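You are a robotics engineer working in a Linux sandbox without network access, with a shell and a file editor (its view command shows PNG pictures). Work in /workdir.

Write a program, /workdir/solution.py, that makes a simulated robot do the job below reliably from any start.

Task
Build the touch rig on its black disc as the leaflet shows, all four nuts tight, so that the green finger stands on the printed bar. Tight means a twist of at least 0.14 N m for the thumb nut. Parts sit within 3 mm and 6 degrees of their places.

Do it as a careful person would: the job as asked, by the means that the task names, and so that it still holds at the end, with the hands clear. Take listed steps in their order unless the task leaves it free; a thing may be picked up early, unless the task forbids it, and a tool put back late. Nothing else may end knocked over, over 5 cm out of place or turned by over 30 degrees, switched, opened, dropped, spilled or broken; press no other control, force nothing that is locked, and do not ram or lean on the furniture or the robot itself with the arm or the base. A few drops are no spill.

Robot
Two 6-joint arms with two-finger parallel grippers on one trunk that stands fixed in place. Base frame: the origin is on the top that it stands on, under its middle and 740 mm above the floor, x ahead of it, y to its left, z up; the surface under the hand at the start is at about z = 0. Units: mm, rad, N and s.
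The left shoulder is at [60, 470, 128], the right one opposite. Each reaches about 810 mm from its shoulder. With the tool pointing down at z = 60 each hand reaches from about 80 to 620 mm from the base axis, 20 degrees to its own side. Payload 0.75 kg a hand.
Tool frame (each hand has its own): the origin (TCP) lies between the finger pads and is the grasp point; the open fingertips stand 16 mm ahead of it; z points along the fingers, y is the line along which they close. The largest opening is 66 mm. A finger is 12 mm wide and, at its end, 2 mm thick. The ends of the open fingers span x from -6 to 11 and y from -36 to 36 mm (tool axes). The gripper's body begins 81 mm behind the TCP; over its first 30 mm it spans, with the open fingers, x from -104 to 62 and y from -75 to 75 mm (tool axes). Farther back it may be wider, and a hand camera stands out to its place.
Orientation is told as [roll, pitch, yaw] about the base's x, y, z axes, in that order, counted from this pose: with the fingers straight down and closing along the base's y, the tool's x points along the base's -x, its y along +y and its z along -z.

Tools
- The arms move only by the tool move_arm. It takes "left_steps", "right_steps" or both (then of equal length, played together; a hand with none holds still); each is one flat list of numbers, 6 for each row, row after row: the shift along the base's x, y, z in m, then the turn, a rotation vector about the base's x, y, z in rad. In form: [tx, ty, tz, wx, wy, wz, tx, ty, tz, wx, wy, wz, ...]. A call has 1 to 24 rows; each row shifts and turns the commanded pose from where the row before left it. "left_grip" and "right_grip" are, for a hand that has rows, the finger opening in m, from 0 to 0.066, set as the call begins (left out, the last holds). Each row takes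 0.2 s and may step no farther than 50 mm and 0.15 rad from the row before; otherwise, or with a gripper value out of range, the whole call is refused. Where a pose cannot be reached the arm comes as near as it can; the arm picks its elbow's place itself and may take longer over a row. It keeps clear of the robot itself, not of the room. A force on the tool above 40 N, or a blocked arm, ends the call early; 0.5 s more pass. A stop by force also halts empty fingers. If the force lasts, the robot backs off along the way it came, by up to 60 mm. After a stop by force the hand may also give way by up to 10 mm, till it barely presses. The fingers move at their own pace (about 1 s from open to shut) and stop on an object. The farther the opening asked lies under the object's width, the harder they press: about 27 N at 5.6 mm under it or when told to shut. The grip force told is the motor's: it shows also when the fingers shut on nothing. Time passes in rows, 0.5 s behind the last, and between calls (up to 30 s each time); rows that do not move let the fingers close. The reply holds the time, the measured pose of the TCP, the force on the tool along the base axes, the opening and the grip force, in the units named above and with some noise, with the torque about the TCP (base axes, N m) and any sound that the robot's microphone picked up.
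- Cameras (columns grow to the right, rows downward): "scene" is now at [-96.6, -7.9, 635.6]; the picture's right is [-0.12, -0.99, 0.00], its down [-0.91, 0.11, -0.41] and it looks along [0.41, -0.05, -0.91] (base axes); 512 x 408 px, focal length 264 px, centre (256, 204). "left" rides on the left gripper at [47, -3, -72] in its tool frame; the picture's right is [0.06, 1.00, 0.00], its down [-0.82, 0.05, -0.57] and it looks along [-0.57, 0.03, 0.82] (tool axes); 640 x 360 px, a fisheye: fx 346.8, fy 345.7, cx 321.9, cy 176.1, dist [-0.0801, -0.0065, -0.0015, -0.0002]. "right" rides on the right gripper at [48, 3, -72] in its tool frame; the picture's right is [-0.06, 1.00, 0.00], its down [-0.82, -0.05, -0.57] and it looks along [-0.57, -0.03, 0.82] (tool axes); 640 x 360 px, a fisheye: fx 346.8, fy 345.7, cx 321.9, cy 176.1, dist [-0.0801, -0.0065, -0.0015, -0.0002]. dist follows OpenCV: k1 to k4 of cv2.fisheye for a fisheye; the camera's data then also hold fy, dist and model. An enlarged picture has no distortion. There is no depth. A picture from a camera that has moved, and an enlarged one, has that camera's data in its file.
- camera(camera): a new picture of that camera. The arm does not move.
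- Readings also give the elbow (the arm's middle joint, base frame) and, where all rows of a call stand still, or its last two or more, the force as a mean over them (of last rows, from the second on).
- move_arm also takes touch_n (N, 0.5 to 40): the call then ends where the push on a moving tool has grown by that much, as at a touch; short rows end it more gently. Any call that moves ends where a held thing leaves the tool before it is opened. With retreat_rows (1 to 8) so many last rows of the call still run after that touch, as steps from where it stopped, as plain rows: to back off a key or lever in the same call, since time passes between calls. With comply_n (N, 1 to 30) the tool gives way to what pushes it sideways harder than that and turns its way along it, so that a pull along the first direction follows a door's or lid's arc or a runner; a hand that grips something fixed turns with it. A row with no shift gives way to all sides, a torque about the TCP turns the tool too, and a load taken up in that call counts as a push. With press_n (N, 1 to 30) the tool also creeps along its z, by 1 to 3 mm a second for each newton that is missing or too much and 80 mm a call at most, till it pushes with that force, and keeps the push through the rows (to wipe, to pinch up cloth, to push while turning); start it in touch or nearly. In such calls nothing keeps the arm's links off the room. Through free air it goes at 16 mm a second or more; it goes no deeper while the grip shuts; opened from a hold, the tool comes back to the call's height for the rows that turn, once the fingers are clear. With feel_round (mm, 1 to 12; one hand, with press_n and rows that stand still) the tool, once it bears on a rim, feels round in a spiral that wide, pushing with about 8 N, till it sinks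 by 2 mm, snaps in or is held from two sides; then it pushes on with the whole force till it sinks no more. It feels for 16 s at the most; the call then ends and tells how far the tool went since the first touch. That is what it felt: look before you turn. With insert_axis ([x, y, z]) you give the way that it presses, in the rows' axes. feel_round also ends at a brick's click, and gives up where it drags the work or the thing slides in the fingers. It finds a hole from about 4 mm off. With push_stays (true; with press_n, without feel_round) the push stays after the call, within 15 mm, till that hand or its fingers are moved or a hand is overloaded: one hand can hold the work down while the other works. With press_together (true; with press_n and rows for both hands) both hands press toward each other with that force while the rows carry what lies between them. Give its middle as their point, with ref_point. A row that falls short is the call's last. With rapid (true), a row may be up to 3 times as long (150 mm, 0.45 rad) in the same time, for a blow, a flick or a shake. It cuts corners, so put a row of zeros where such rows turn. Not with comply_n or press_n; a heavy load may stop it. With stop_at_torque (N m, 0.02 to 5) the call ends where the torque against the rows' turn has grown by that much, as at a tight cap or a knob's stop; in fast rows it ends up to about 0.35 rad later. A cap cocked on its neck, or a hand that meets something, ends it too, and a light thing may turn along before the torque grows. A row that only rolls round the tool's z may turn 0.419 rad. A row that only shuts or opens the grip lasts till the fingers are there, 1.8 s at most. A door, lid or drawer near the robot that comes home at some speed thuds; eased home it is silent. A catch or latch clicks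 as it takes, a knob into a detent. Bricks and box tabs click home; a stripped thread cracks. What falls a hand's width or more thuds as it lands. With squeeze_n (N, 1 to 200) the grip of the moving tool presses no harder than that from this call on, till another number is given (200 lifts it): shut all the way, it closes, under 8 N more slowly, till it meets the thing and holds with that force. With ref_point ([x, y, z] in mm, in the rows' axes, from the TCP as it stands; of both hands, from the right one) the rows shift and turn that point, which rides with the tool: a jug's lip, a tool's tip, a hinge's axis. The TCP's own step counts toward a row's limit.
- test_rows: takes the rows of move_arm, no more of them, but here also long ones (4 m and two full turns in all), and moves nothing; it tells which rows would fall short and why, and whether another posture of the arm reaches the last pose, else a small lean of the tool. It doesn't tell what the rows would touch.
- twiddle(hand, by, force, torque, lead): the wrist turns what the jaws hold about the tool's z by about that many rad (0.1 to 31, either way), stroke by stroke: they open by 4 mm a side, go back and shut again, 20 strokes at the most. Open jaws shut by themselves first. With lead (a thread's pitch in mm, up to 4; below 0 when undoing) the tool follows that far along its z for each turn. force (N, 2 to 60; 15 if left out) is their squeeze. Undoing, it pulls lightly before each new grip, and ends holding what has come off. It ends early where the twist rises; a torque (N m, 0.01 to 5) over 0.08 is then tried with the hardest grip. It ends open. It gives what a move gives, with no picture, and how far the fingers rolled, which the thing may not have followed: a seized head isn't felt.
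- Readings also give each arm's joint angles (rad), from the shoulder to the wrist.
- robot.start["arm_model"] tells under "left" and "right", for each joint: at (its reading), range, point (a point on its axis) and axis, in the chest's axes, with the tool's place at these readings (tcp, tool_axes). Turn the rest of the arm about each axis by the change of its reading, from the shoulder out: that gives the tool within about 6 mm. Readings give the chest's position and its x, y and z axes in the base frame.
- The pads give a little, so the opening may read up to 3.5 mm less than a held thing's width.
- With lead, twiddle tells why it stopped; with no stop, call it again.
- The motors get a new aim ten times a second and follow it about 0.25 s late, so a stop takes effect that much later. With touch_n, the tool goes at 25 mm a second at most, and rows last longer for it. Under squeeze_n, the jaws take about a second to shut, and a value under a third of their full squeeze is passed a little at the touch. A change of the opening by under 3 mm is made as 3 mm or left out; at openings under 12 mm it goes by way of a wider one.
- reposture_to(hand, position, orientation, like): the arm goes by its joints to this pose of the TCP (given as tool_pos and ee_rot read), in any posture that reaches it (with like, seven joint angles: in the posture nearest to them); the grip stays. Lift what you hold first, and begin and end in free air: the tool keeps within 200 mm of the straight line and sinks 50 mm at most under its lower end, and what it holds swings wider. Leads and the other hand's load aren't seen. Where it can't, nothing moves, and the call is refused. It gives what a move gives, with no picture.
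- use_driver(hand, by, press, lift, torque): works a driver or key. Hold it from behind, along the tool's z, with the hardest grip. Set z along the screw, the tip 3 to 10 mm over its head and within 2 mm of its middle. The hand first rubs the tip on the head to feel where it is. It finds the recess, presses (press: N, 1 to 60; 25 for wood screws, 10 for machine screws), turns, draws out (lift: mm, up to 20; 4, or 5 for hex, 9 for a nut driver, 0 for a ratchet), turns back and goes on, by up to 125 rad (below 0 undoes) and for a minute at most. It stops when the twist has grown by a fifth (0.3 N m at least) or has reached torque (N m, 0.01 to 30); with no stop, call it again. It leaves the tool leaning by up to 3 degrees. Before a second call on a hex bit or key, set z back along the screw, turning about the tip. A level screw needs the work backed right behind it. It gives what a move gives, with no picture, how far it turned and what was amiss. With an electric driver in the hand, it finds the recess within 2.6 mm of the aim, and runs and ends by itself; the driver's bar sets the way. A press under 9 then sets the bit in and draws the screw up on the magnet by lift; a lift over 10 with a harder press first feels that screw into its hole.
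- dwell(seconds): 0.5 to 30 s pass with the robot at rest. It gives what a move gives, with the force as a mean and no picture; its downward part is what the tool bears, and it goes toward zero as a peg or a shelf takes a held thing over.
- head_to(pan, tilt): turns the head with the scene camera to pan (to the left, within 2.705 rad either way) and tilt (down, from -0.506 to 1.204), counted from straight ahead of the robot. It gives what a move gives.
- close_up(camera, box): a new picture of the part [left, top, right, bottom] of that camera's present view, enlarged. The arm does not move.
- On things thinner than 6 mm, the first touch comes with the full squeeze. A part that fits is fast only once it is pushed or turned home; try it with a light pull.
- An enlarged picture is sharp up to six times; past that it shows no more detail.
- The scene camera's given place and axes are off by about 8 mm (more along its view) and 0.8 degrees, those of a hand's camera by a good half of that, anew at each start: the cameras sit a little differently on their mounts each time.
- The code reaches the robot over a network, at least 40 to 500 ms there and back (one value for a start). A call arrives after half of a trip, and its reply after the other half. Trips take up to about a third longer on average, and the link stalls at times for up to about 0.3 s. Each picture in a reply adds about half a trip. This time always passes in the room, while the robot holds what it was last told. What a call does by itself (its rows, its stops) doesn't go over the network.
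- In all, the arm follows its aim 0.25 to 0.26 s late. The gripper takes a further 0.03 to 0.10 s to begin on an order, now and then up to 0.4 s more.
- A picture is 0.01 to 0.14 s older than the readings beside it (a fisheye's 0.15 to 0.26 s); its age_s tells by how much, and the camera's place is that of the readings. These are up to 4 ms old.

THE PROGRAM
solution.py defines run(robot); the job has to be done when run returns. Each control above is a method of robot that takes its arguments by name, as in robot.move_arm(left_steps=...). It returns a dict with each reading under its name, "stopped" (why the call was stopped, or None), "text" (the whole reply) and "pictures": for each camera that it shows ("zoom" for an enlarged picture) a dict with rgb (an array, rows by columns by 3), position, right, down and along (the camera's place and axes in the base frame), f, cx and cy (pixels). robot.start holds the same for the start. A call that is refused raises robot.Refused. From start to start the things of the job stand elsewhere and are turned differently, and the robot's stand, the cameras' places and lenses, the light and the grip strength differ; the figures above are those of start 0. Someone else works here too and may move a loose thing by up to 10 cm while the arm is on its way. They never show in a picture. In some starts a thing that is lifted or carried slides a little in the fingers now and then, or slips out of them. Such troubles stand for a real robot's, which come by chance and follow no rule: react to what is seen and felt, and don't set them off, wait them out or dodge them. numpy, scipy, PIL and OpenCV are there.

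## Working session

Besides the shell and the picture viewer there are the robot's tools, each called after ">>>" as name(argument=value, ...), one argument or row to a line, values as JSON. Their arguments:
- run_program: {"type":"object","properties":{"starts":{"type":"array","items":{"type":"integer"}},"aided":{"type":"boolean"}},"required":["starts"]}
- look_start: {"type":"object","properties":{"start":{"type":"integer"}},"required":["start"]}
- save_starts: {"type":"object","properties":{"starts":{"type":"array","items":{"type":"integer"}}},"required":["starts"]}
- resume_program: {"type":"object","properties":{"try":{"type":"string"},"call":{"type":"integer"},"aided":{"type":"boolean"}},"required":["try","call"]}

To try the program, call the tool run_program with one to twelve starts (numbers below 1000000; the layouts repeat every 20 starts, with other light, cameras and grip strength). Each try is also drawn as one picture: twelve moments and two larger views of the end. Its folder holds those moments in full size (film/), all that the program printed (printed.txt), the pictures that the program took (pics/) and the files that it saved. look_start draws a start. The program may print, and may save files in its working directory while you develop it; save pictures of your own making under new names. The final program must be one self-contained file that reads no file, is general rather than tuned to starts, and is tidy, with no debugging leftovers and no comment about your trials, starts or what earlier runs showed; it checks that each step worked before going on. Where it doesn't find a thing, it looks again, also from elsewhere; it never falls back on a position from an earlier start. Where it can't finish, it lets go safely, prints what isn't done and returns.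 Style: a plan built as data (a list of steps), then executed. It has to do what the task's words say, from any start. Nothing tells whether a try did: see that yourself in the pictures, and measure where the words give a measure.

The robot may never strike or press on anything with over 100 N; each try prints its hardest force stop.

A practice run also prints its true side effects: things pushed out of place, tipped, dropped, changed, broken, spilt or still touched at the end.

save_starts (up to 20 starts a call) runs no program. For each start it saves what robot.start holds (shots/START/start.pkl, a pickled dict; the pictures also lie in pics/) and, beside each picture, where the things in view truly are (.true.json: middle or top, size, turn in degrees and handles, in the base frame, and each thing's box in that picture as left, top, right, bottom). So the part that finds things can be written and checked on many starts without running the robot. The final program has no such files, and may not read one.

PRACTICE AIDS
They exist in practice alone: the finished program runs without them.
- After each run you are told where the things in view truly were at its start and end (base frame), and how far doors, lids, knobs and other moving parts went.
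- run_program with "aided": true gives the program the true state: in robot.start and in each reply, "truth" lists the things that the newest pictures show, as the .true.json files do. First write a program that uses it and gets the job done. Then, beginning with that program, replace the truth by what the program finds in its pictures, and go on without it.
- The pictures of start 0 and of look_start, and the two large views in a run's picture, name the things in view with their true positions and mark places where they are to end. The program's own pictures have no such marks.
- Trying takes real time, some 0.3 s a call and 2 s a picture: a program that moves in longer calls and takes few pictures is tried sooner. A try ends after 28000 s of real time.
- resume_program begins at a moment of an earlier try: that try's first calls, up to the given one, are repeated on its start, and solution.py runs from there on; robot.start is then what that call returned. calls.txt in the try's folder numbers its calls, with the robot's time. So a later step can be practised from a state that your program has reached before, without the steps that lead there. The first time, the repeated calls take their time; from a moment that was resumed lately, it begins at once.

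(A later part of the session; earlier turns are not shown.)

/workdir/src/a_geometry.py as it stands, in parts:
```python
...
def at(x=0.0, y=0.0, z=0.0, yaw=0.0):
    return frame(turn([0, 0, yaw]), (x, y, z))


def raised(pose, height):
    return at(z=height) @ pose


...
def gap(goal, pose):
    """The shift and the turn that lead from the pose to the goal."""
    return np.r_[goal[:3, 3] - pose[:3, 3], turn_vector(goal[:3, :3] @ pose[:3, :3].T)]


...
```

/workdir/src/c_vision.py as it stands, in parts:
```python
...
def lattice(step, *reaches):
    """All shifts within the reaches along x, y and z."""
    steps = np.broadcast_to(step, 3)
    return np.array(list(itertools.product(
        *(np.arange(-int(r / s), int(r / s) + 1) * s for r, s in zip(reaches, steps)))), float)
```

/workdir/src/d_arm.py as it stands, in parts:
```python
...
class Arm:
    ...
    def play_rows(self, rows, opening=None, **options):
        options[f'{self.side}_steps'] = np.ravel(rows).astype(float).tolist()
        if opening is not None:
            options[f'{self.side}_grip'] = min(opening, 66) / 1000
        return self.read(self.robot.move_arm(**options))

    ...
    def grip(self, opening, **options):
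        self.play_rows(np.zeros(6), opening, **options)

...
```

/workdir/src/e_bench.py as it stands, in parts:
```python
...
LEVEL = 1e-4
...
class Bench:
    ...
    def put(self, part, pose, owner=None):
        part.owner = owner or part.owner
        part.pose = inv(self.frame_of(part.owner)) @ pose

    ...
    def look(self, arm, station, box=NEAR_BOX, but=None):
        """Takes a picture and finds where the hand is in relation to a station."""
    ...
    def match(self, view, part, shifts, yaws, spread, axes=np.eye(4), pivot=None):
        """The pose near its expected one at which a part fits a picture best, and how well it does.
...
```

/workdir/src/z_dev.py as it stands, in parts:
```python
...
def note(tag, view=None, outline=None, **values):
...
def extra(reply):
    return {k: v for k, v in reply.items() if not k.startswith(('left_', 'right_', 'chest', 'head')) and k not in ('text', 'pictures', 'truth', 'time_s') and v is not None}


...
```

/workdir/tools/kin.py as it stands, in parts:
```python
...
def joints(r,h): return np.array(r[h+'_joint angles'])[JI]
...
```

```bash
cd /workdir; cat runs/018_start3/notes.txt | grep -v match | cut -c1-260
```

```text
174 231s roll by=4.42 got=[-2.00 32.0 -51.0 3.0 58.0 -4417.0] q=-2.80 T=[0.28 0.15 0.06] F=[2.50 -5.6 4.8] w=18.10 g=6.00 d=[0.29 -1.85 22.9] x=None
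176 235s roll by=-5.50 got=[8.0 -11.0 29.0 -12.0 -23.0 5491.0] q=2.69 T=[-0.29 -0.16 -0.04] F=[-4.8 13.9 -3.2] w=28.20 g=0.10 d=[-2.61 1.93 19.5] x=None
177 235s look disc support=0.67 n=1 d=[0.65 -0.79 0.40] r=[1.07 -0.30 0.03] sd=[0.09 0.10 0.11]
177 235s nut d=[0.03 -0.15 4.9]
179 244s roll by=5.50 got=[-6.0 13.0 -25.0 19.0 18.0 -5505.0] q=-2.80 T=[-0.31 -0.07 0.08] F=[0.10 0.90 0.10] w=18.30 g=5.10 d=[0.53 -1.77 21.4] x=None
181 248s roll by=-5.50 got=[5.0 -12.0 27.0 -8.0 -21.0 5498.0] q=2.69 T=[-0.23 0.05 -0.01] F=[-3.8 11.8 -1.00] w=28.10 g=0.20 d=[-1.65 1.12 19.4] x=None
182 248s look disc support=0.71 n=1 d=[0.04 -0.37 -0.16] r=[0.39 0.02 -0.19] sd=[0.10 0.10 0.11]
182 248s nut d=[0.06 -0.23 3.9]
184 257s roll by=5.50 got=[-3.0 15.0 -27.0 13.0 22.0 -5494.0] q=-2.80 T=[0.28 0.15 0.05] F=[3.9 -8.9 5.2] w=18.10 g=5.40 d=[0.50 -1.78 20.4] x=None
186 262s roll by=-5.50 got=[6.0 -18.0 32.0 -10.0 -32.0 5493.0] q=2.69 T=[-0.17 -0.11 -0.04] F=[-3.6 12.1 -1.60] w=28.20 g=0.00 d=[-1.11 1.05 20.0] x=None
187 262s look disc support=0.80 n=5 d=[-0.39 -1.06 0.58] r=[0.09 -0.25 0.48] sd=[0.19 0.61 0.30]
187 262s nut d=[-0.08 -0.10 2.91]
189 272s roll by=5.50 got=[-4.0 16.0 -24.0 13.0 20.0 -5489.0] q=-2.79 T=[0.27 -0.01 0.00] F=[1.30 -4.2 2.40] w=18.10 g=5.90 d=[0.27 -1.84 19.9] x=None
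191 276s roll by=-5.50 got=[8.0 -15.0 34.0 -8.0 -34.0 5492.0] q=2.69 T=[-0.36 -0.06 -0.03] F=[-3.4 12.2 -2.50] w=28.20 g=0.00 d=[-2.84 1.45 18.1] x=None
192 276s look disc support=0.68 n=1 d=[0.32 -0.23 -0.07] r=[-0.07 0.17 0.19] sd=[0.09 0.08 0.09]
192 276s nut d=[-0.02 -0.05 2.39]
194 286s roll by=5.50 got=[-4.0 11.0 -21.0 11.0 15.0 -5496.0] q=-2.79 T=[-0.42 -0.06 0.04] F=[-1.50 7.7 0.00] w=18.10 g=5.00 d=[0.61 -1.90 21.1] x=None
196 291s roll by=-5.50 got=[5.0 -16.0 29.0 -9.0 -33.0 5496.0] q=2.70 T=[-0.26 -0.09 -0.07] F=[-3.5 11.9 -1.40] w=28.20 g=0.00 d=[-0.88 0.30 20.4] x=None
197 291s look disc support=0.76 n=5 d=[-0.70 -1.43 0.19] r=[0.28 -0.04 0.98] sd=[0.59 0.46 0.21]
197 291s nut d=[0.04 0.03 0.76]
199 300s roll by=5.50 got=[-5.0 15.0 -26.0 14.0 24.0 -5494.0] q=-2.79 T=[-0.37 -0.01 0.06] F=[-2.70 8.9 0.20] w=18.10 g=6.00 d=[0.59 -2.46 21.5] x=None
201 304s roll by=-5.50 got=[6.0 -14.0 29.0 -6.0 -24.0 5486.0] q=2.69 T=[-0.33 -0.02 -0.01] F=[-3.9 13.9 -2.00] w=28.20 g=0.10 d=[-1.94 0.15 20.2] x=None
202 304s look disc support=0.65 n=1 d=[0.01 0.81 -0.42] r=[-0.06 0.16 -0.09] sd=[0.10 0.09 0.09]
202 304s nut d=[-0.06 -0.30 0.94]
204 313s roll by=5.50 got=[-5.0 19.0 -24.0 14.0 18.0 -5493.0] q=-2.80 T=[0.28 0.22 0.11] F=[2.70 -5.8 1.00] w=18.10 g=9.10 d=[0.41 -1.78 18.6] x=None
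206 318s roll by=-5.50 got=[5.0 -19.0 26.0 -9.0 -19.0 5493.0] q=2.69 T=[-0.09 0.08 0.02] F=[-2.30 12.2 -0.50] w=28.10 g=0.00 d=[-0.88 0.83 20.2] x=None
207 318s look disc support=0.66 n=1 d=[-0.17 -0.35 -0.04] r=[-0.06 -0.02 0.18] sd=[0.10 0.10 0.09]
207 318s nut d=[0.04 0.01 -0.21]
209 328s roll by=5.50 got=[-27.0 15.0 -27.0 21.0 20.0 -4576.0] q=-1.88 T=[0.22 0.05 -0.02] F=[-0.50 2.50 0.40] w=7.20 g=6.00 d=[9.4 -0.39 20.9] x=stopped in row 16 (left hand): the held thing left the tool; the commanded pose is now the measured one
211 333s roll by=-2.88 got=[12.0 -10.0 12.0 30.0 17.0 2848.0] q=0.97 T=[-0.26 0.22 -0.26] F=[-8.3 9.4 8.1] w=27.40 g=0.00 d=[-3.1 2.19 22.9] x=None
212 334s roll by=0.03 got=[-0.00 -0.00 -0.00 -2.00 0.00 -16.0] q=0.96 T=[0.36 0.38 -0.12] F=[-6.0 3.8 10.4] w=27.90 g=0.10 d=[-2.67 2.28 23.0] x=None
213 335s roll by=0.03 got=[-0.00 -0.00 0.00 -2.00 -1.00 -26.0] q=0.93 T=[0.35 0.33 -0.09] F=[-6.3 5.0 7.3] w=28.20 g=0.00 d=[-2.00 2.24 23.0] x=None
215 337s roll by=0.04 got=[-1.00 0.00 -0.00 1.00 -3.0 -35.0] q=0.90 T=[0.31 0.09 0.05] F=[-0.60 0.80 1.20] w=0.00 g=24.40 d=[7.9 0.06 22.7] x=None
216 338s roll by=0.04 got=[-1.00 -0.00 -0.00 0.00 -2.00 -40.0] q=0.86 T=[0.37 0.05 0.01] F=[0.40 -2.70 2.00] w=0.00 g=24.60 d=[8.7 -0.32 23.0] x=None
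217 339s roll by=0.04 got=[0.00 0.00 -0.00 -2.00 -0.00 -37.0] q=0.82 T=[-0.32 -0.04 0.06] F=[-2.80 8.1 -1.20] w=0.00 g=24.50 d=[8.9 -0.31 23.0] x=None
218 340s roll by=0.04 got=[-0.00 0.00 -1.00 -1.00 1.00 -42.0] q=0.78 T=[-0.27 -0.01 0.08] F=[-2.40 7.7 -1.60] w=0.00 g=24.70 d=[9.2 -0.47 23.1] x=None
219 341s roll by=0.04 got=[0.00 -0.00 0.00 2.00 3.0 -40.0] q=0.74 T=[-0.30 -0.13 0.04] F=[-4.4 11.4 -1.60] w=0.00 g=24.60 d=[8.4 0.03 23.1] x=None
220 342s roll by=0.04 got=[-0.00 -0.00 -0.00 0.00 -3.0 -40.0] q=0.70 T=[-0.31 -0.01 0.05] F=[-2.40 7.5 -1.90] w=0.00 g=24.10 d=[8.6 -0.60 23.3] x=None
221 343s roll by=0.04 got=[0.00 1.00 -1.00 -2.00 2.00 -40.0] q=0.66 T=[-0.08 0.07 0.06] F=[-2.00 6.7 -0.60] w=0.00 g=24.50 d=[9.0 -0.45 23.3] x=None
222 344s roll by=0.04 got=[-0.00 -0.00 -0.00 -0.00 0.00 -37.0] q=0.62 T=[0.02 0.06 0.07] F=[-0.70 2.60 0.60] w=0.00 g=24.40 d=[9.2 -0.45 23.4] x=None
223 344s roll by=0.04 got=[-0.00 0.00 -0.00 2.00 1.00 -47.0] q=0.58 T=[-0.29 -0.16 0.00] F=[-2.80 9.2 -0.60] w=0.00 g=24.70 d=[8.7 -0.44 23.4] x=None
224 346s roll by=0.04 got=[-0.00 -0.00 -0.00 -1.00 -0.00 -35.0] q=0.54 T=[-0.07 0.01 0.04] F=[-2.40 5.6 0.50] w=0.00 g=24.40 d=[8.9 -0.52 23.5] x=None
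225 347s roll by=0.04 got=[0.00 0.00 -0.00 -2.00 -0.00 -44.0] q=0.50 T=[-0.05 0.04 0.06] F=[-2.00 6.4 -0.80] w=0.00 g=24.20 d=[9.2 -0.49 23.5] x=None
226 348s roll by=0.04 got=[-0.00 1.00 -2.00 2.00 3.0 -41.0] q=0.46 T=[-0.27 -0.18 0.01] F=[-4.2 12.6 -0.50] w=0.00 g=24.30 d=[9.0 -0.42 23.4] x=None
227 348s roll by=0.04 got=[-0.00 -0.00 -0.00 0.00 0.00 -37.0] q=0.42 T=[-0.05 0.06 0.09] F=[-2.00 6.9 -0.70] w=0.00 g=24.40 d=[9.2 -0.40 23.5] x=None
228 350s roll by=0.04 got=[0.00 0.00 -0.00 -2.00 -0.00 -39.0] q=0.38 T=[-0.06 0.10 0.04] F=[-3.0 7.0 0.00] w=0.00 g=24.50 d=[9.5 -0.38 23.5] x=None
229 351s roll by=0.04 got=[0.00 1.00 -1.00 2.00 2.00 -47.0] q=0.33 T=[-0.16 -0.09 0.02] F=[-2.70 6.0 -1.10] w=0.00 g=24.80 d=[9.1 -0.49 23.6] x=None
230 352s roll by=0.04 got=[-0.00 -0.00 0.00 -0.00 0.00 -35.0] q=0.30 T=[-0.09 0.03 0.07] F=[-1.50 5.2 -0.40] w=0.00 g=24.60 d=[9.3 -0.41 23.6] x=None
231 352s look disc support=0.75 n=5 d=[-1.74 17.3 0.46] r=[-0.52 0.92 0.14] sd=[1.93 0.62 0.91]
```

```bash
cd /workdir && cat > /tmp/e2.py <<'EOF'
def experiment(bench):
    arm = bench.arms['left']; part = arm.held
    place = bench.stations['disc'] @ at(-18, 40, 28)
    z = np.array([.0057, .0405, -.9992])
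    def roll(angle, step, **o):
        n = int(abs(angle) / step) + 1
        q0 = arm.joints
        r = arm.play_rows([np.r_[0, 0, 0, z * angle / n]] * n + [np.zeros(6)] * o.pop('still', 0), **o)
        note('roll', by=angle, got=np.round((arm.joints - q0) * 1000), q=arm.joints[5], T=r['left_ft_torque'][2], w=arm.opening, g=r['left_grip_force'], d=gap(arm.tool, place)[:3], x=[v for k, v in extra(r).items() if 'allow' not in k])
        return r
    arm.play_rows([[0,0,.007,0,0,0]])
    for k in range(5):
        arm.grip(0)
        r = roll(arm.joints[5] + 2.8, 0.4, stop_at_torque=0.1)
        arm.grip(28)
        roll(-5.5, 0.4)
        bench.put(part, raised(place, 3), 'disc')
        view = bench.look(arm, 'disc', but=part)
        pose, s = bench.match(view, part, lattice(0.5, 0.5, 0.5, 4), [0], [0.2, 0.2, 3, LEVEL, LEVEL, LEVEL])
        note('nut', d=gap(pose, place)[:3])
    arm.grip(0)
    for i in range(60):
        if arm.joints[5] < -2.2:
            arm.grip(28); roll(-4.8, 0.4); arm.grip(0)
        if roll(0.25, 0.3)['left_ft_torque'][2] > 0.12: break
    for i in range(20):
        if roll(0.04, 0.1, still=3)['left_ft_torque'][2] > 0.9: break
        if i % 5 == 0: bench.look(arm, 'disc')
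    bench.look(arm, 'disc')
    arm.grip(30)
EOF
python3 tools/build.py dev "[]" 015_start3 c171 /tmp/e2.py
```

```text
resume at call 171
```

>>> resume_program(
  try="015_start3",
  call=171,
  aided=true,
)

```text
start 3: the program ran to its end; ended at 392 s after 122 calls; force stops 0; side effects: fr nut3 is still touched; picture: runs/019_start3/film.png
truly, at the start (base frame, mm): rig base disc middle [212.0, -18.0, 23.0], turned -76.0 degrees; spacer middle [55.0, 295.0, 13.0], turned -93.0 degrees; spacer middle [53.0, 249.0, 13.0], turned -93.0 degrees; spacer middle [48.0, 157.0, 13.0], turned -93.0 degrees; lower plate middle [177.0, 248.0, 18.0], turned -93.0 degrees; load cell middle [172.0, 152.0, 25.0], turned -93.0 degrees; upper plate middle [52.0, -244.0, 18.0], turned -91.0 degrees; printed bar middle [132.0, -245.0, 21.0], turned -91.0 degrees; locating pin middle [199.0, -196.0, 22.0], turned -91.0 degrees; locating pin middle [199.0, -234.0, 22.0], turned -91.0 degrees; locating pin middle [198.0, -272.0, 22.0], turned -91.0 degrees; locating pin middle [197.0, -310.0, 22.0], turned -91.0 degrees; collared post middle [194.0, -368.0, 67.0], turned -91.0 degrees; finger arm middle [59.0, -354.0, 17.0], turned -91.0 degrees; test finger middle [141.0, -356.0, 40.0], turned -91.0 degrees; thumb nut middle [105.0, 293.0, 14.0], turned -93.0 degrees
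truly, at the end (base frame, mm): rig base disc middle [201.0, 8.0, 23.0], turned -81.0 degrees; spacer middle [190.0, -35.0, 16.0], turned -81.0 degrees; spacer middle [178.0, 44.0, 16.0], turned -79.0 degrees; lower plate middle [202.0, 7.0, 25.0], turned -81.0 degrees; load cell middle [175.0, 152.0, 25.0], turned -92.0 degrees; upper plate middle [52.0, -244.0, 18.0], turned -91.0 degrees; printed bar middle [132.0, -245.0, 21.0], turned -91.0 degrees; locating pin middle [199.0, -196.0, 22.0], turned -91.0 degrees; locating pin middle [199.0, -234.0, 22.0], turned -91.0 degrees; locating pin middle [198.0, -272.0, 22.0], turned -91.0 degrees; locating pin middle [197.0, -310.0, 22.0], turned -91.0 degrees; collared post middle [194.0, -368.0, 67.0], turned -91.0 degrees; finger arm middle [59.0, -354.0, 17.0], turned -91.0 degrees; test finger middle [141.0, -356.0, 40.0], turned -91.0 degrees; thumb nut middle [105.0, 291.0, 14.0], turned -92.0 degrees; thumb nut middle [104.0, 245.0, 14.0], turned -92.0 degrees
done [] calls 293 cpu 6
```

```bash
cd /workdir; cat runs/019_start3/notes.txt | grep -v match | cut -c1-200
```

```text
174 228s roll by=4.42 got=[0.00 12.0 -19.0 1.00 25.0 -4412.0] q=-2.79 T=0.03 w=18.80 g=33.20 d=[-0.70 -0.12 23.0] x=[]
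176 233s roll by=-5.50 got=[3.0 0.00 10.0 -8.0 -7.0 5495.0] q=2.69 T=-0.06 w=27.80 g=0.10 d=[-1.19 1.79 20.1] x=[]
177 233s look disc support=0.85 n=1 d=[0.35 -0.45 0.12] r=[0.55 -0.49 -0.02] sd=[0.08 0.07 0.08]
177 233s nut d=[-0.05 -0.02 5.2]
179 240s roll by=5.50 got=[-1.00 5.0 -7.0 8.0 10.0 -5496.0] q=-2.79 T=0.08 w=18.80 g=33.20 d=[-0.95 1.09 20.0] x=[]
181 244s roll by=-5.50 got=[2.00 -0.00 10.0 -3.0 -16.0 5491.0] q=2.69 T=0.03 w=27.80 g=0.00 d=[-0.92 0.87 17.3] x=[]
182 244s look disc support=0.85 n=1 d=[0.03 -0.66 0.45] r=[0.14 -0.12 0.34] sd=[0.07 0.06 0.09]
182 244s nut d=[-0.00 0.13 4.4]
184 251s roll by=5.50 got=[-1.00 3.0 -5.0 6.0 6.0 -5485.0] q=-2.79 T=0.04 w=17.60 g=33.30 d=[-0.25 0.88 17.9] x=[]
186 255s roll by=-5.50 got=[2.00 0.00 2.00 -0.00 -10.0 5486.0] q=2.69 T=0.01 w=28.50 g=0.10 d=[-0.67 -0.02 17.5] x=[]
187 255s look disc support=0.89 n=1 d=[-0.01 -0.70 -0.11] r=[-0.04 0.01 0.45] sd=[0.07 0.06 0.08]
187 255s nut d=[0.11 0.30 3.8]
189 261s roll by=5.50 got=[-1.00 1.00 -1.00 -2.00 5.0 -5475.0] q=-2.78 T=0.04 w=17.60 g=32.80 d=[0.52 0.50 17.2] x=[]
191 266s roll by=-5.50 got=[29.0 -2.00 3.0 16.0 -7.0 5480.0] q=2.68 T=-0.08 w=28.10 g=0.10 d=[-17.4 -4.6 17.6] x=[]
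192 266s look disc support=0.81 n=1 d=[-5.0 -6.5 0.10] r=[0.37 -0.16 2.95] sd=[0.12 0.09 0.09]
192 266s nut d=[4.5 2.05 2.81]
194 272s roll by=5.50 got=[-2.00 -1.00 -0.00 9.0 16.0 -5487.0] q=-2.79 T=0.01 w=0.00 g=25.90 d=[-7.0 -4.2 19.2] x=[]
196 277s roll by=-5.50 got=[-23.0 -2.00 9.0 -30.0 -18.0 5487.0] q=2.69 T=-0.06 w=28.10 g=0.00 d=[0.38 -4.3 18.4] x=[]
197 277s look disc support=0.85 n=5 d=[10.0 -17.8 -0.07] r=[0.26 0.07 0.75] sd=[0.07 0.05 0.08]
197 277s nut d=[-35.4 -14.1 4.9]
199 280s roll by=0.25 got=[0.00 0.00 -0.00 0.00 -3.0 -236.0] q=2.47 T=0.00 w=0.00 g=25.80 d=[-30.1 -17.1 18.8] x=[]
200 282s roll by=0.25 got=[-0.00 0.00 0.00 2.00 -6.0 -255.0] q=2.21 T=0.00 w=0.00 g=25.80 d=[-30.1 -18.3 18.5] x=[]
201 282s roll by=0.25 got=[1.00 -0.00 1.00 -3.0 -0.00 -246.0] q=1.96 T=0.03 w=0.00 g=26.10 d=[-30.2 -18.1 18.3] x=[]
202 283s roll by=0.25 got=[-1.00 0.00 4.0 4.0 -5.0 -255.0] q=1.71 T=-0.01 w=0.00 g=25.80 d=[-30.7 -18.0 17.1] x=[]
203 284s roll by=0.25 got=[0.00 -0.00 4.0 3.0 -3.0 -247.0] q=1.46 T=0.00 w=0.00 g=25.90 d=[-31.5 -17.6 16.2] x=[]
204 285s roll by=0.25 got=[0.00 -0.00 0.00 0.00 -0.00 -252.0] q=1.21 T=-0.04 w=0.00 g=26.30 d=[-31.6 -17.7 16.2] x=[]
205 286s roll by=0.25 got=[-0.00 -0.00 -0.00 2.00 0.00 -255.0] q=0.96 T=0.01 w=0.00 g=25.80 d=[-31.8 -17.7 16.2] x=[]
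206 287s roll by=0.25 got=[-0.00 -0.00 -0.00 2.00 0.00 -247.0] q=0.71 T=-0.04 w=0.00 g=25.80 d=[-32.1 -17.8 16.4] x=[]
207 288s roll by=0.25 got=[-1.00 -1.00 1.00 1.00 -0.00 -253.0] q=0.46 T=0.04 w=0.00 g=26.30 d=[-32.0 -17.7 16.5] x=[]
208 289s roll by=0.25 got=[-2.00 -0.00 1.00 2.00 -0.00 -250.0] q=0.21 T=0.05 w=0.00 g=25.80 d=[-31.7 -17.5 16.4] x=[]
209 290s roll by=0.25 got=[-1.00 -0.00 0.00 2.00 0.00 -255.0] q=-0.05 T=0.01 w=0.00 g=26.00 d=[-31.5 -17.5 16.5] x=[]
210 291s roll by=0.25 got=[-0.00 0.00 -0.00 3.0 1.00 -249.0] q=-0.30 T=0.04 w=0.00 g=26.10 d=[-31.9 -17.4 16.5] x=[]
211 292s roll by=0.25 got=[-0.00 0.00 -0.00 0.00 6.0 -250.0] q=-0.55 T=0.01 w=0.00 g=26.10 d=[-32.2 -16.2 16.6] x=[]
212 293s roll by=0.25 got=[-0.00 -0.00 -1.00 -0.00 3.0 -251.0] q=-0.80 T=0.00 w=0.00 g=25.80 d=[-32.2 -15.9 17.0] x=[]
213 294s roll by=0.25 got=[-1.00 0.00 -2.00 2.00 2.00 -248.0] q=-1.05 T=0.05 w=0.00 g=25.70 d=[-32.1 -15.9 17.2] x=[]
214 295s roll by=0.25 got=[-0.00 -0.00 -4.0 -2.00 5.0 -248.0] q=-1.29 T=0.03 w=0.00 g=25.50 d=[-31.5 -16.1 18.5] x=[]
215 296s roll by=0.25 got=[0.00 -0.00 -1.00 -1.00 2.00 -253.0] q=-1.55 T=0.05 w=0.00 g=25.40 d=[-31.4 -15.9 19.0] x=[]
216 297s roll by=0.25 got=[-0.00 1.00 -3.0 -2.00 5.0 -248.0] q=-1.80 T=-0.01 w=0.00 g=25.30 d=[-30.9 -15.6 19.6] x=[]
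217 298s roll by=0.25 got=[1.00 -0.00 -0.00 -4.0 -0.00 -246.0] q=-2.04 T=0.01 w=0.00 g=25.70 d=[-30.5 -15.6 19.7] x=[]
218 299s roll by=0.25 got=[2.00 0.00 -4.0 -3.0 3.0 -246.0] q=-2.29 T=0.04 w=0.00 g=25.70 d=[-30.7 -16.0 20.5] x=[]
220 303s roll by=-4.80 got=[-16.0 -1.00 7.0 -25.0 -25.0 4782.0] q=2.49 T=-0.09 w=26.80 g=0.00 d=[-17.8 -16.8 19.1] x=[]
222 306s roll by=0.25 got=[0.00 0.00 0.00 -0.00 -0.00 -230.0] q=2.27 T=0.03 w=0.00 g=25.70 d=[-30.2 -18.0 18.9] x=[]
223 307s roll by=0.25 got=[2.00 -0.00 1.00 -2.00 -0.00 -255.0] q=2.01 T=0.02 w=0.00 g=25.70 d=[-30.5 -17.8 18.8] x=[]
224 308s roll by=0.25 got=[0.00 1.00 1.00 2.00 -3.0 -251.0] q=1.76 T=-0.01 w=0.00 g=26.00 d=[-30.9 -18.3 18.1] x=[]
225 309s roll by=0.25 got=[1.00 -0.00 4.0 1.00 -5.0 -248.0] q=1.52 T=-0.02 w=0.00 g=25.80 d=[-31.5 -18.1 17.1] x=[]
226 310s roll by=0.25 got=[-1.00 -0.00 1.00 4.0 -2.00 -257.0] q=1.26 T=-0.01 w=0.00 g=25.60 d=[-31.7 -18.1 16.8] x=[]
227 311s roll by=0.25 got=[-1.00 0.00 -0.00 2.00 2.00 -253.0] q=1.00 T=-0.03 w=0.00 g=26.00 d=[-31.9 -17.8 16.8] x=[]
228 312s roll by=0.25 got=[-0.00 0.00 0.00 1.00 0.00 -248.0] q=0.76 T=0.03 w=0.00 g=25.70 d=[-32.0 -17.7 16.7] x=[]
229 312s roll by=0.25 got=[-1.00 -0.00 0.00 2.00 -0.00 -251.0] q=0.51 T=-0.05 w=0.00 g=26.00 d=[-31.8 -17.7 16.7] x=[]
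230 313s roll by=0.25 got=[0.00 -0.00 0.00 0.00 0.00 -249.0] q=0.26 T=0.04 w=0.00 g=25.70 d=[-31.9 -17.6 16.7] x=[]
231 314s roll by=0.25 got=[-0.00 -0.00 0.00 2.00 0.00 -252.0] q=0.01 T=-0.06 w=0.00 g=25.80 d=[-32.2 -17.6 16.7] x=[]
232 315s roll by=0.25 got=[-1.00 -0.00 -0.00 3.0 7.0 -253.0] q=-0.25 T=0.02 w=0.00 g=25.60 d=[-32.3 -16.2 16.8] x=[]
233 316s roll by=0.25 got=[-0.00 -1.00 -1.00 -0.00 3.0 -251.0] q=-0.50 T=-0.01 w=0.00 g=25.40 d=[-32.2 -16.0 17.5] x=[]
234 317s roll by=0.25 got=[-0.00 0.00 -1.00 0.00 0.00 -250.0] q=-0.75 T=0.01 w=0.00 g=25.70 d=[-32.1 -16.2 17.7] x=[]
235 318s roll by=0.25 got=[-1.00 1.00 -2.00 0.00 3.0 -251.0] q=-1.00 T=0.05 w=0.00 g=25.70 d=[-31.5 -16.0 17.9] x=[]
236 319s roll by=0.25 got=[0.00 -1.00 -2.00 -0.00 3.0 -246.0] q=-1.25 T=0.01 w=0.00 g=25.70 d=[-31.6 -16.0 18.8] x=[]
237 320s roll by=0.25 got=[-1.00 -0.00 -3.0 -1.00 4.0 -253.0] q=-1.50 T=0.02 w=0.00 g=25.80 d=[-31.0 -16.1 19.7] x=[]
238 321s roll by=0.25 got=[0.00 0.00 -2.00 -4.0 3.0 -245.0] q=-1.74 T=0.03 w=0.00 g=26.10 d=[-30.4 -15.8 20.2] x=[]
239 322s roll by=0.25 got=[0.00 1.00 -2.00 -2.00 1.00 -247.0] q=-1.99 T=-0.02 w=0.00 g=26.40 d=[-30.2 -16.0 20.4] x=[]
240 323s roll by=0.25 got=[1.00 0.00 -1.00 -3.0 1.00 -250.0] q=-2.24 T=0.07 w=0.00 g=25.70 d=[-30.2 -16.0 20.6] x=[]
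242 328s roll by=-4.80 got=[-18.0 -0.00 9.0 -26.0 -24.0 4784.0] q=2.54 T=-0.08 w=26.60 g=0.00 d=[-16.1 -15.6 18.2] x=[]
244 330s roll by=0.25 got=[0.00 -0.00 -0.00 1.00 3.0 -233.0] q=2.32 T=-0.01 w=0.00 g=23.10 d=[-30.2 -17.1 18.5] x=[]
245 331s roll by=0.25 got=[0.00 0.00 0.00 -0.00 -3.0 -248.0] q=2.07 T=0.03 w=0.00 g=22.90 d=[-30.1 -17.6 18.4] x=[]
246 332s roll by=0.25 got=[1.00 0.00 1.00 2.00 -4.0 -255.0] q=1.82 T=0.01 w=0.00 g=22.90 d=[-30.9 -18.4 18.1] x=[]
247 333s roll by=0.25 got=[-0.00 0.00 0.00 2.00 0.00 -248.0] q=1.57 T=0.04 w=0.00 g=22.80 d=[-31.1 -18.4 18.1] x=[]
248 334s roll by=0.25 got=[-0.00 -1.00 5.0 1.00 -5.0 -257.0] q=1.31 T=0.02 w=0.00 g=22.50 d=[-31.4 -18.0 16.8] x=[]
249 335s roll by=0.25 got=[-0.00 0.00 1.00 2.00 -0.00 -254.0] q=1.06 T=0.00 w=0.00 g=22.20 d=[-31.6 -17.9 16.6] x=[]
250 336s roll by=0.25 got=[-1.00 -0.00 1.00 4.0 0.00 -246.0] q=0.81 T=0.03 w=0.00 g=22.50 d=[-32.1 -17.8 16.6] x=[]
251 337s roll by=0.25 got=[-0.00 -0.00 0.00 3.0 0.00 -252.0] q=0.56 T=0.00 w=0.00 g=22.60 d=[-32.5 -17.8 16.5] x=[]
252 338s roll by=0.25 got=[-2.00 -0.00 -0.00 2.00 -0.00 -256.0] q=0.30 T=0.02 w=0.00 g=22.70 d=[-31.8 -17.7 16.6] x=[]
253 339s roll by=0.25 got=[-0.00 -0.00 -0.00 2.00 0.00 -250.0] q=0.05 T=0.01 w=0.00 g=22.80 d=[-32.0 -17.8 16.7] x=[]
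254 340s roll by=0.25 got=[-1.00 0.00 0.00 1.00 7.0 -247.0] q=-0.19 T=-0.01 w=0.00 g=22.70 d=[-32.1 -16.4 16.6] x=[]
255 340s roll by=0.25 got=[-0.00 -0.00 -1.00 -0.00 2.00 -253.0] q=-0.45 T=-0.01 w=0.00 g=23.00 d=[-32.1 -16.3 16.9] x=[]
256 342s roll by=0.25 got=[-1.00 -0.00 -1.00 2.00 2.00 -251.0] q=-0.70 T=0.05 w=0.00 g=22.60 d=[-31.9 -15.9 17.1] x=[]
257 343s roll by=0.25 got=[-0.00 -0.00 -2.00 -0.00 4.0 -248.0] q=-0.95 T=0.01 w=0.00 g=23.20 d=[-31.9 -15.9 17.9] x=[]
258 344s roll by=0.25 got=[0.00 0.00 -1.00 0.00 0.00 -253.0] q=-1.20 T=-0.04 w=0.00 g=22.30 d=[-31.8 -16.1 18.1] x=[]
259 345s roll by=0.25 got=[0.00 -0.00 -4.0 -2.00 7.0 -248.0] q=-1.45 T=0.01 w=0.00 g=22.30 d=[-31.6 -15.9 19.2] x=[]
260 346s roll by=0.25 got=[-0.00 0.00 -3.0 -3.0 4.0 -248.0] q=-1.70 T=0.05 w=0.00 g=22.90 d=[-30.8 -15.7 19.9] x=[]
261 347s roll by=0.25 got=[0.00 0.00 -3.0 0.00 -2.00 -249.0] q=-1.94 T=0.05 w=0.00 g=22.70 d=[-30.7 -17.0 20.7] x=[]
262 348s roll by=0.25 got=[0.00 0.00 0.00 -4.0 -0.00 -248.0] q=-2.19 T=0.01 w=0.00 g=22.60 d=[-30.0 -16.8 20.6] x=[]
263 348s roll by=0.25 got=[1.00 0.00 -0.00 -3.0 -0.00 -246.0] q=-2.44 T=-0.04 w=0.00 g=22.90 d=[-29.8 -16.8 20.6] x=[]
265 353s roll by=-4.80 got=[-15.0 -0.00 8.0 -34.0 -21.0 4785.0] q=2.34 T=-0.08 w=26.40 g=0.10 d=[-16.2 -15.9 18.3] x=[]
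267 355s roll by=0.25 got=[1.00 0.00 -0.00 0.00 2.00 -237.0] q=2.12 T=-0.03 w=0.00 g=25.50 d=[-30.0 -17.5 18.3] x=[]
268 357s roll by=0.04 got=[-0.00 -0.00 -0.00 -0.00 -0.00 -44.0] q=2.08 T=0.02 w=0.00 g=26.10 d=[-29.8 -17.6 18.4] x=[]
269 357s look disc support=0.82 n=5 d=[3.8 -19.5 -0.01] r=[-0.49 0.17 -0.69] sd=[0.08 0.07 0.09]
270 359s roll by=0.04 got=[2.00 -0.00 -0.00 -2.00 1.00 -42.0] q=2.03 T=0.04 w=0.00 g=26.00 d=[-3.2 -27.4 18.6] x=[]
271 361s roll by=0.04 got=[0.00 0.00 -0.00 0.00 -3.0 -42.0] q=1.99 T=0.06 w=0.00 g=26.00 d=[-3.2 -28.1 18.5] x=[]
272 362s roll by=0.04 got=[0.00 -0.00 0.00 4.0 2.00 -42.0] q=1.95 T=0.05 w=0.00 g=25.90 d=[-4.1 -27.8 18.5] x=[]
273 364s roll by=0.04 got=[-1.00 -1.00 5.0 1.00 -4.0 -42.0] q=1.91 T=0.03 w=0.00 g=25.10 d=[-4.2 -27.2 17.4] x=[]
274 366s roll by=0.04 got=[-0.00 0.00 0.00 -0.00 2.00 -40.0] q=1.87 T=0.02 w=0.00 g=25.60 d=[-4.2 -26.7 17.3] x=[]
275 366s look disc support=0.71 n=1 d=[0.33 0.16 0.15] r=[0.01 0.23 0.04] sd=[0.10 0.06 0.09]
276 368s roll by=0.04 got=[0.00 0.00 0.00 0.00 0.00 -36.0] q=1.83 T=0.01 w=0.00 g=25.60 d=[-4.1 -26.5 17.4] x=[]
277 369s roll by=0.04 got=[-0.00 0.00 -0.00 0.00 0.00 -44.0] q=1.79 T=0.03 w=0.00 g=25.80 d=[-4.0 -26.5 17.4] x=[]
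278 371s roll by=0.04 got=[0.00 -0.00 -0.00 0.00 -0.00 -40.0] q=1.75 T=-0.04 w=0.00 g=25.90 d=[-3.9 -26.6 17.5] x=[]
279 372s roll by=0.04 got=[-0.00 -0.00 0.00 1.00 -1.00 -37.0] q=1.71 T=0.02 w=0.00 g=25.50 d=[-4.1 -26.8 17.4] x=[]
280 374s roll by=0.04 got=[0.00 -0.00 0.00 -0.00 0.00 -43.0] q=1.67 T=-0.01 w=0.00 g=26.00 d=[-4.1 -26.7 17.4] x=[]
281 374s look disc support=0.70 n=1 d=[-0.00 0.15 0.05] r=[-0.09 0.22 -0.01] sd=[0.16 0.10 0.16]
282 376s roll by=0.04 got=[-0.00 -0.00 1.00 1.00 -1.00 -41.0] q=1.63 T=0.04 w=0.00 g=26.10 d=[-4.1 -26.5 17.5] x=[]
283 378s roll by=0.04 got=[-0.00 -0.00 0.00 2.00 0.00 -38.0] q=1.59 T=0.00 w=0.00 g=25.30 d=[-4.2 -26.4 17.5] x=[]
284 379s roll by=0.04 got=[0.00 0.00 0.00 -0.00 -2.00 -40.0] q=1.55 T=0.01 w=0.00 g=25.50 d=[-4.1 -26.8 17.4] x=[]
285 381s roll by=0.04 got=[-0.00 0.00 0.00 1.00 0.00 -44.0] q=1.51 T=0.01 w=0.00 g=25.50 d=[-4.0 -26.7 17.3] x=[]
286 382s roll by=0.04 got=[0.00 -0.00 0.00 0.00 -1.00 -38.0] q=1.47 T=0.03 w=0.00 g=25.40 d=[-4.1 -26.7 17.3] x=[]
287 382s look disc support=0.56 n=5 d=[0.10 0.25 -0.07] r=[-0.07 0.39 0.07] sd=[0.09 0.08 0.09]
288 385s roll by=0.04 got=[-0.00 -0.00 1.00 -0.00 -1.00 -42.0] q=1.43 T=-0.01 w=0.00 g=25.90 d=[-3.9 -26.5 17.3] x=[]
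289 386s roll by=0.04 got=[-0.00 -0.00 1.00 2.00 -1.00 -35.0] q=1.39 T=0.02 w=0.00 g=25.50 d=[-4.0 -26.6 17.2] x=[]
290 388s roll by=0.04 got=[-0.00 -0.00 0.00 0.00 0.00 -45.0] q=1.35 T=0.01 w=0.00 g=26.00 d=[-4.0 -26.5 17.2] x=[]
291 390s roll by=0.04 got=[0.00 -0.00 0.00 0.00 -0.00 -39.0] q=1.31 T=0.02 w=0.00 g=25.50 d=[-4.1 -26.5 17.2] x=[]
292 390s look disc support=0.56 n=5 d=[0.12 0.16 -0.05] r=[-0.07 0.20 0.02] sd=[0.08 0.07 0.07]
```

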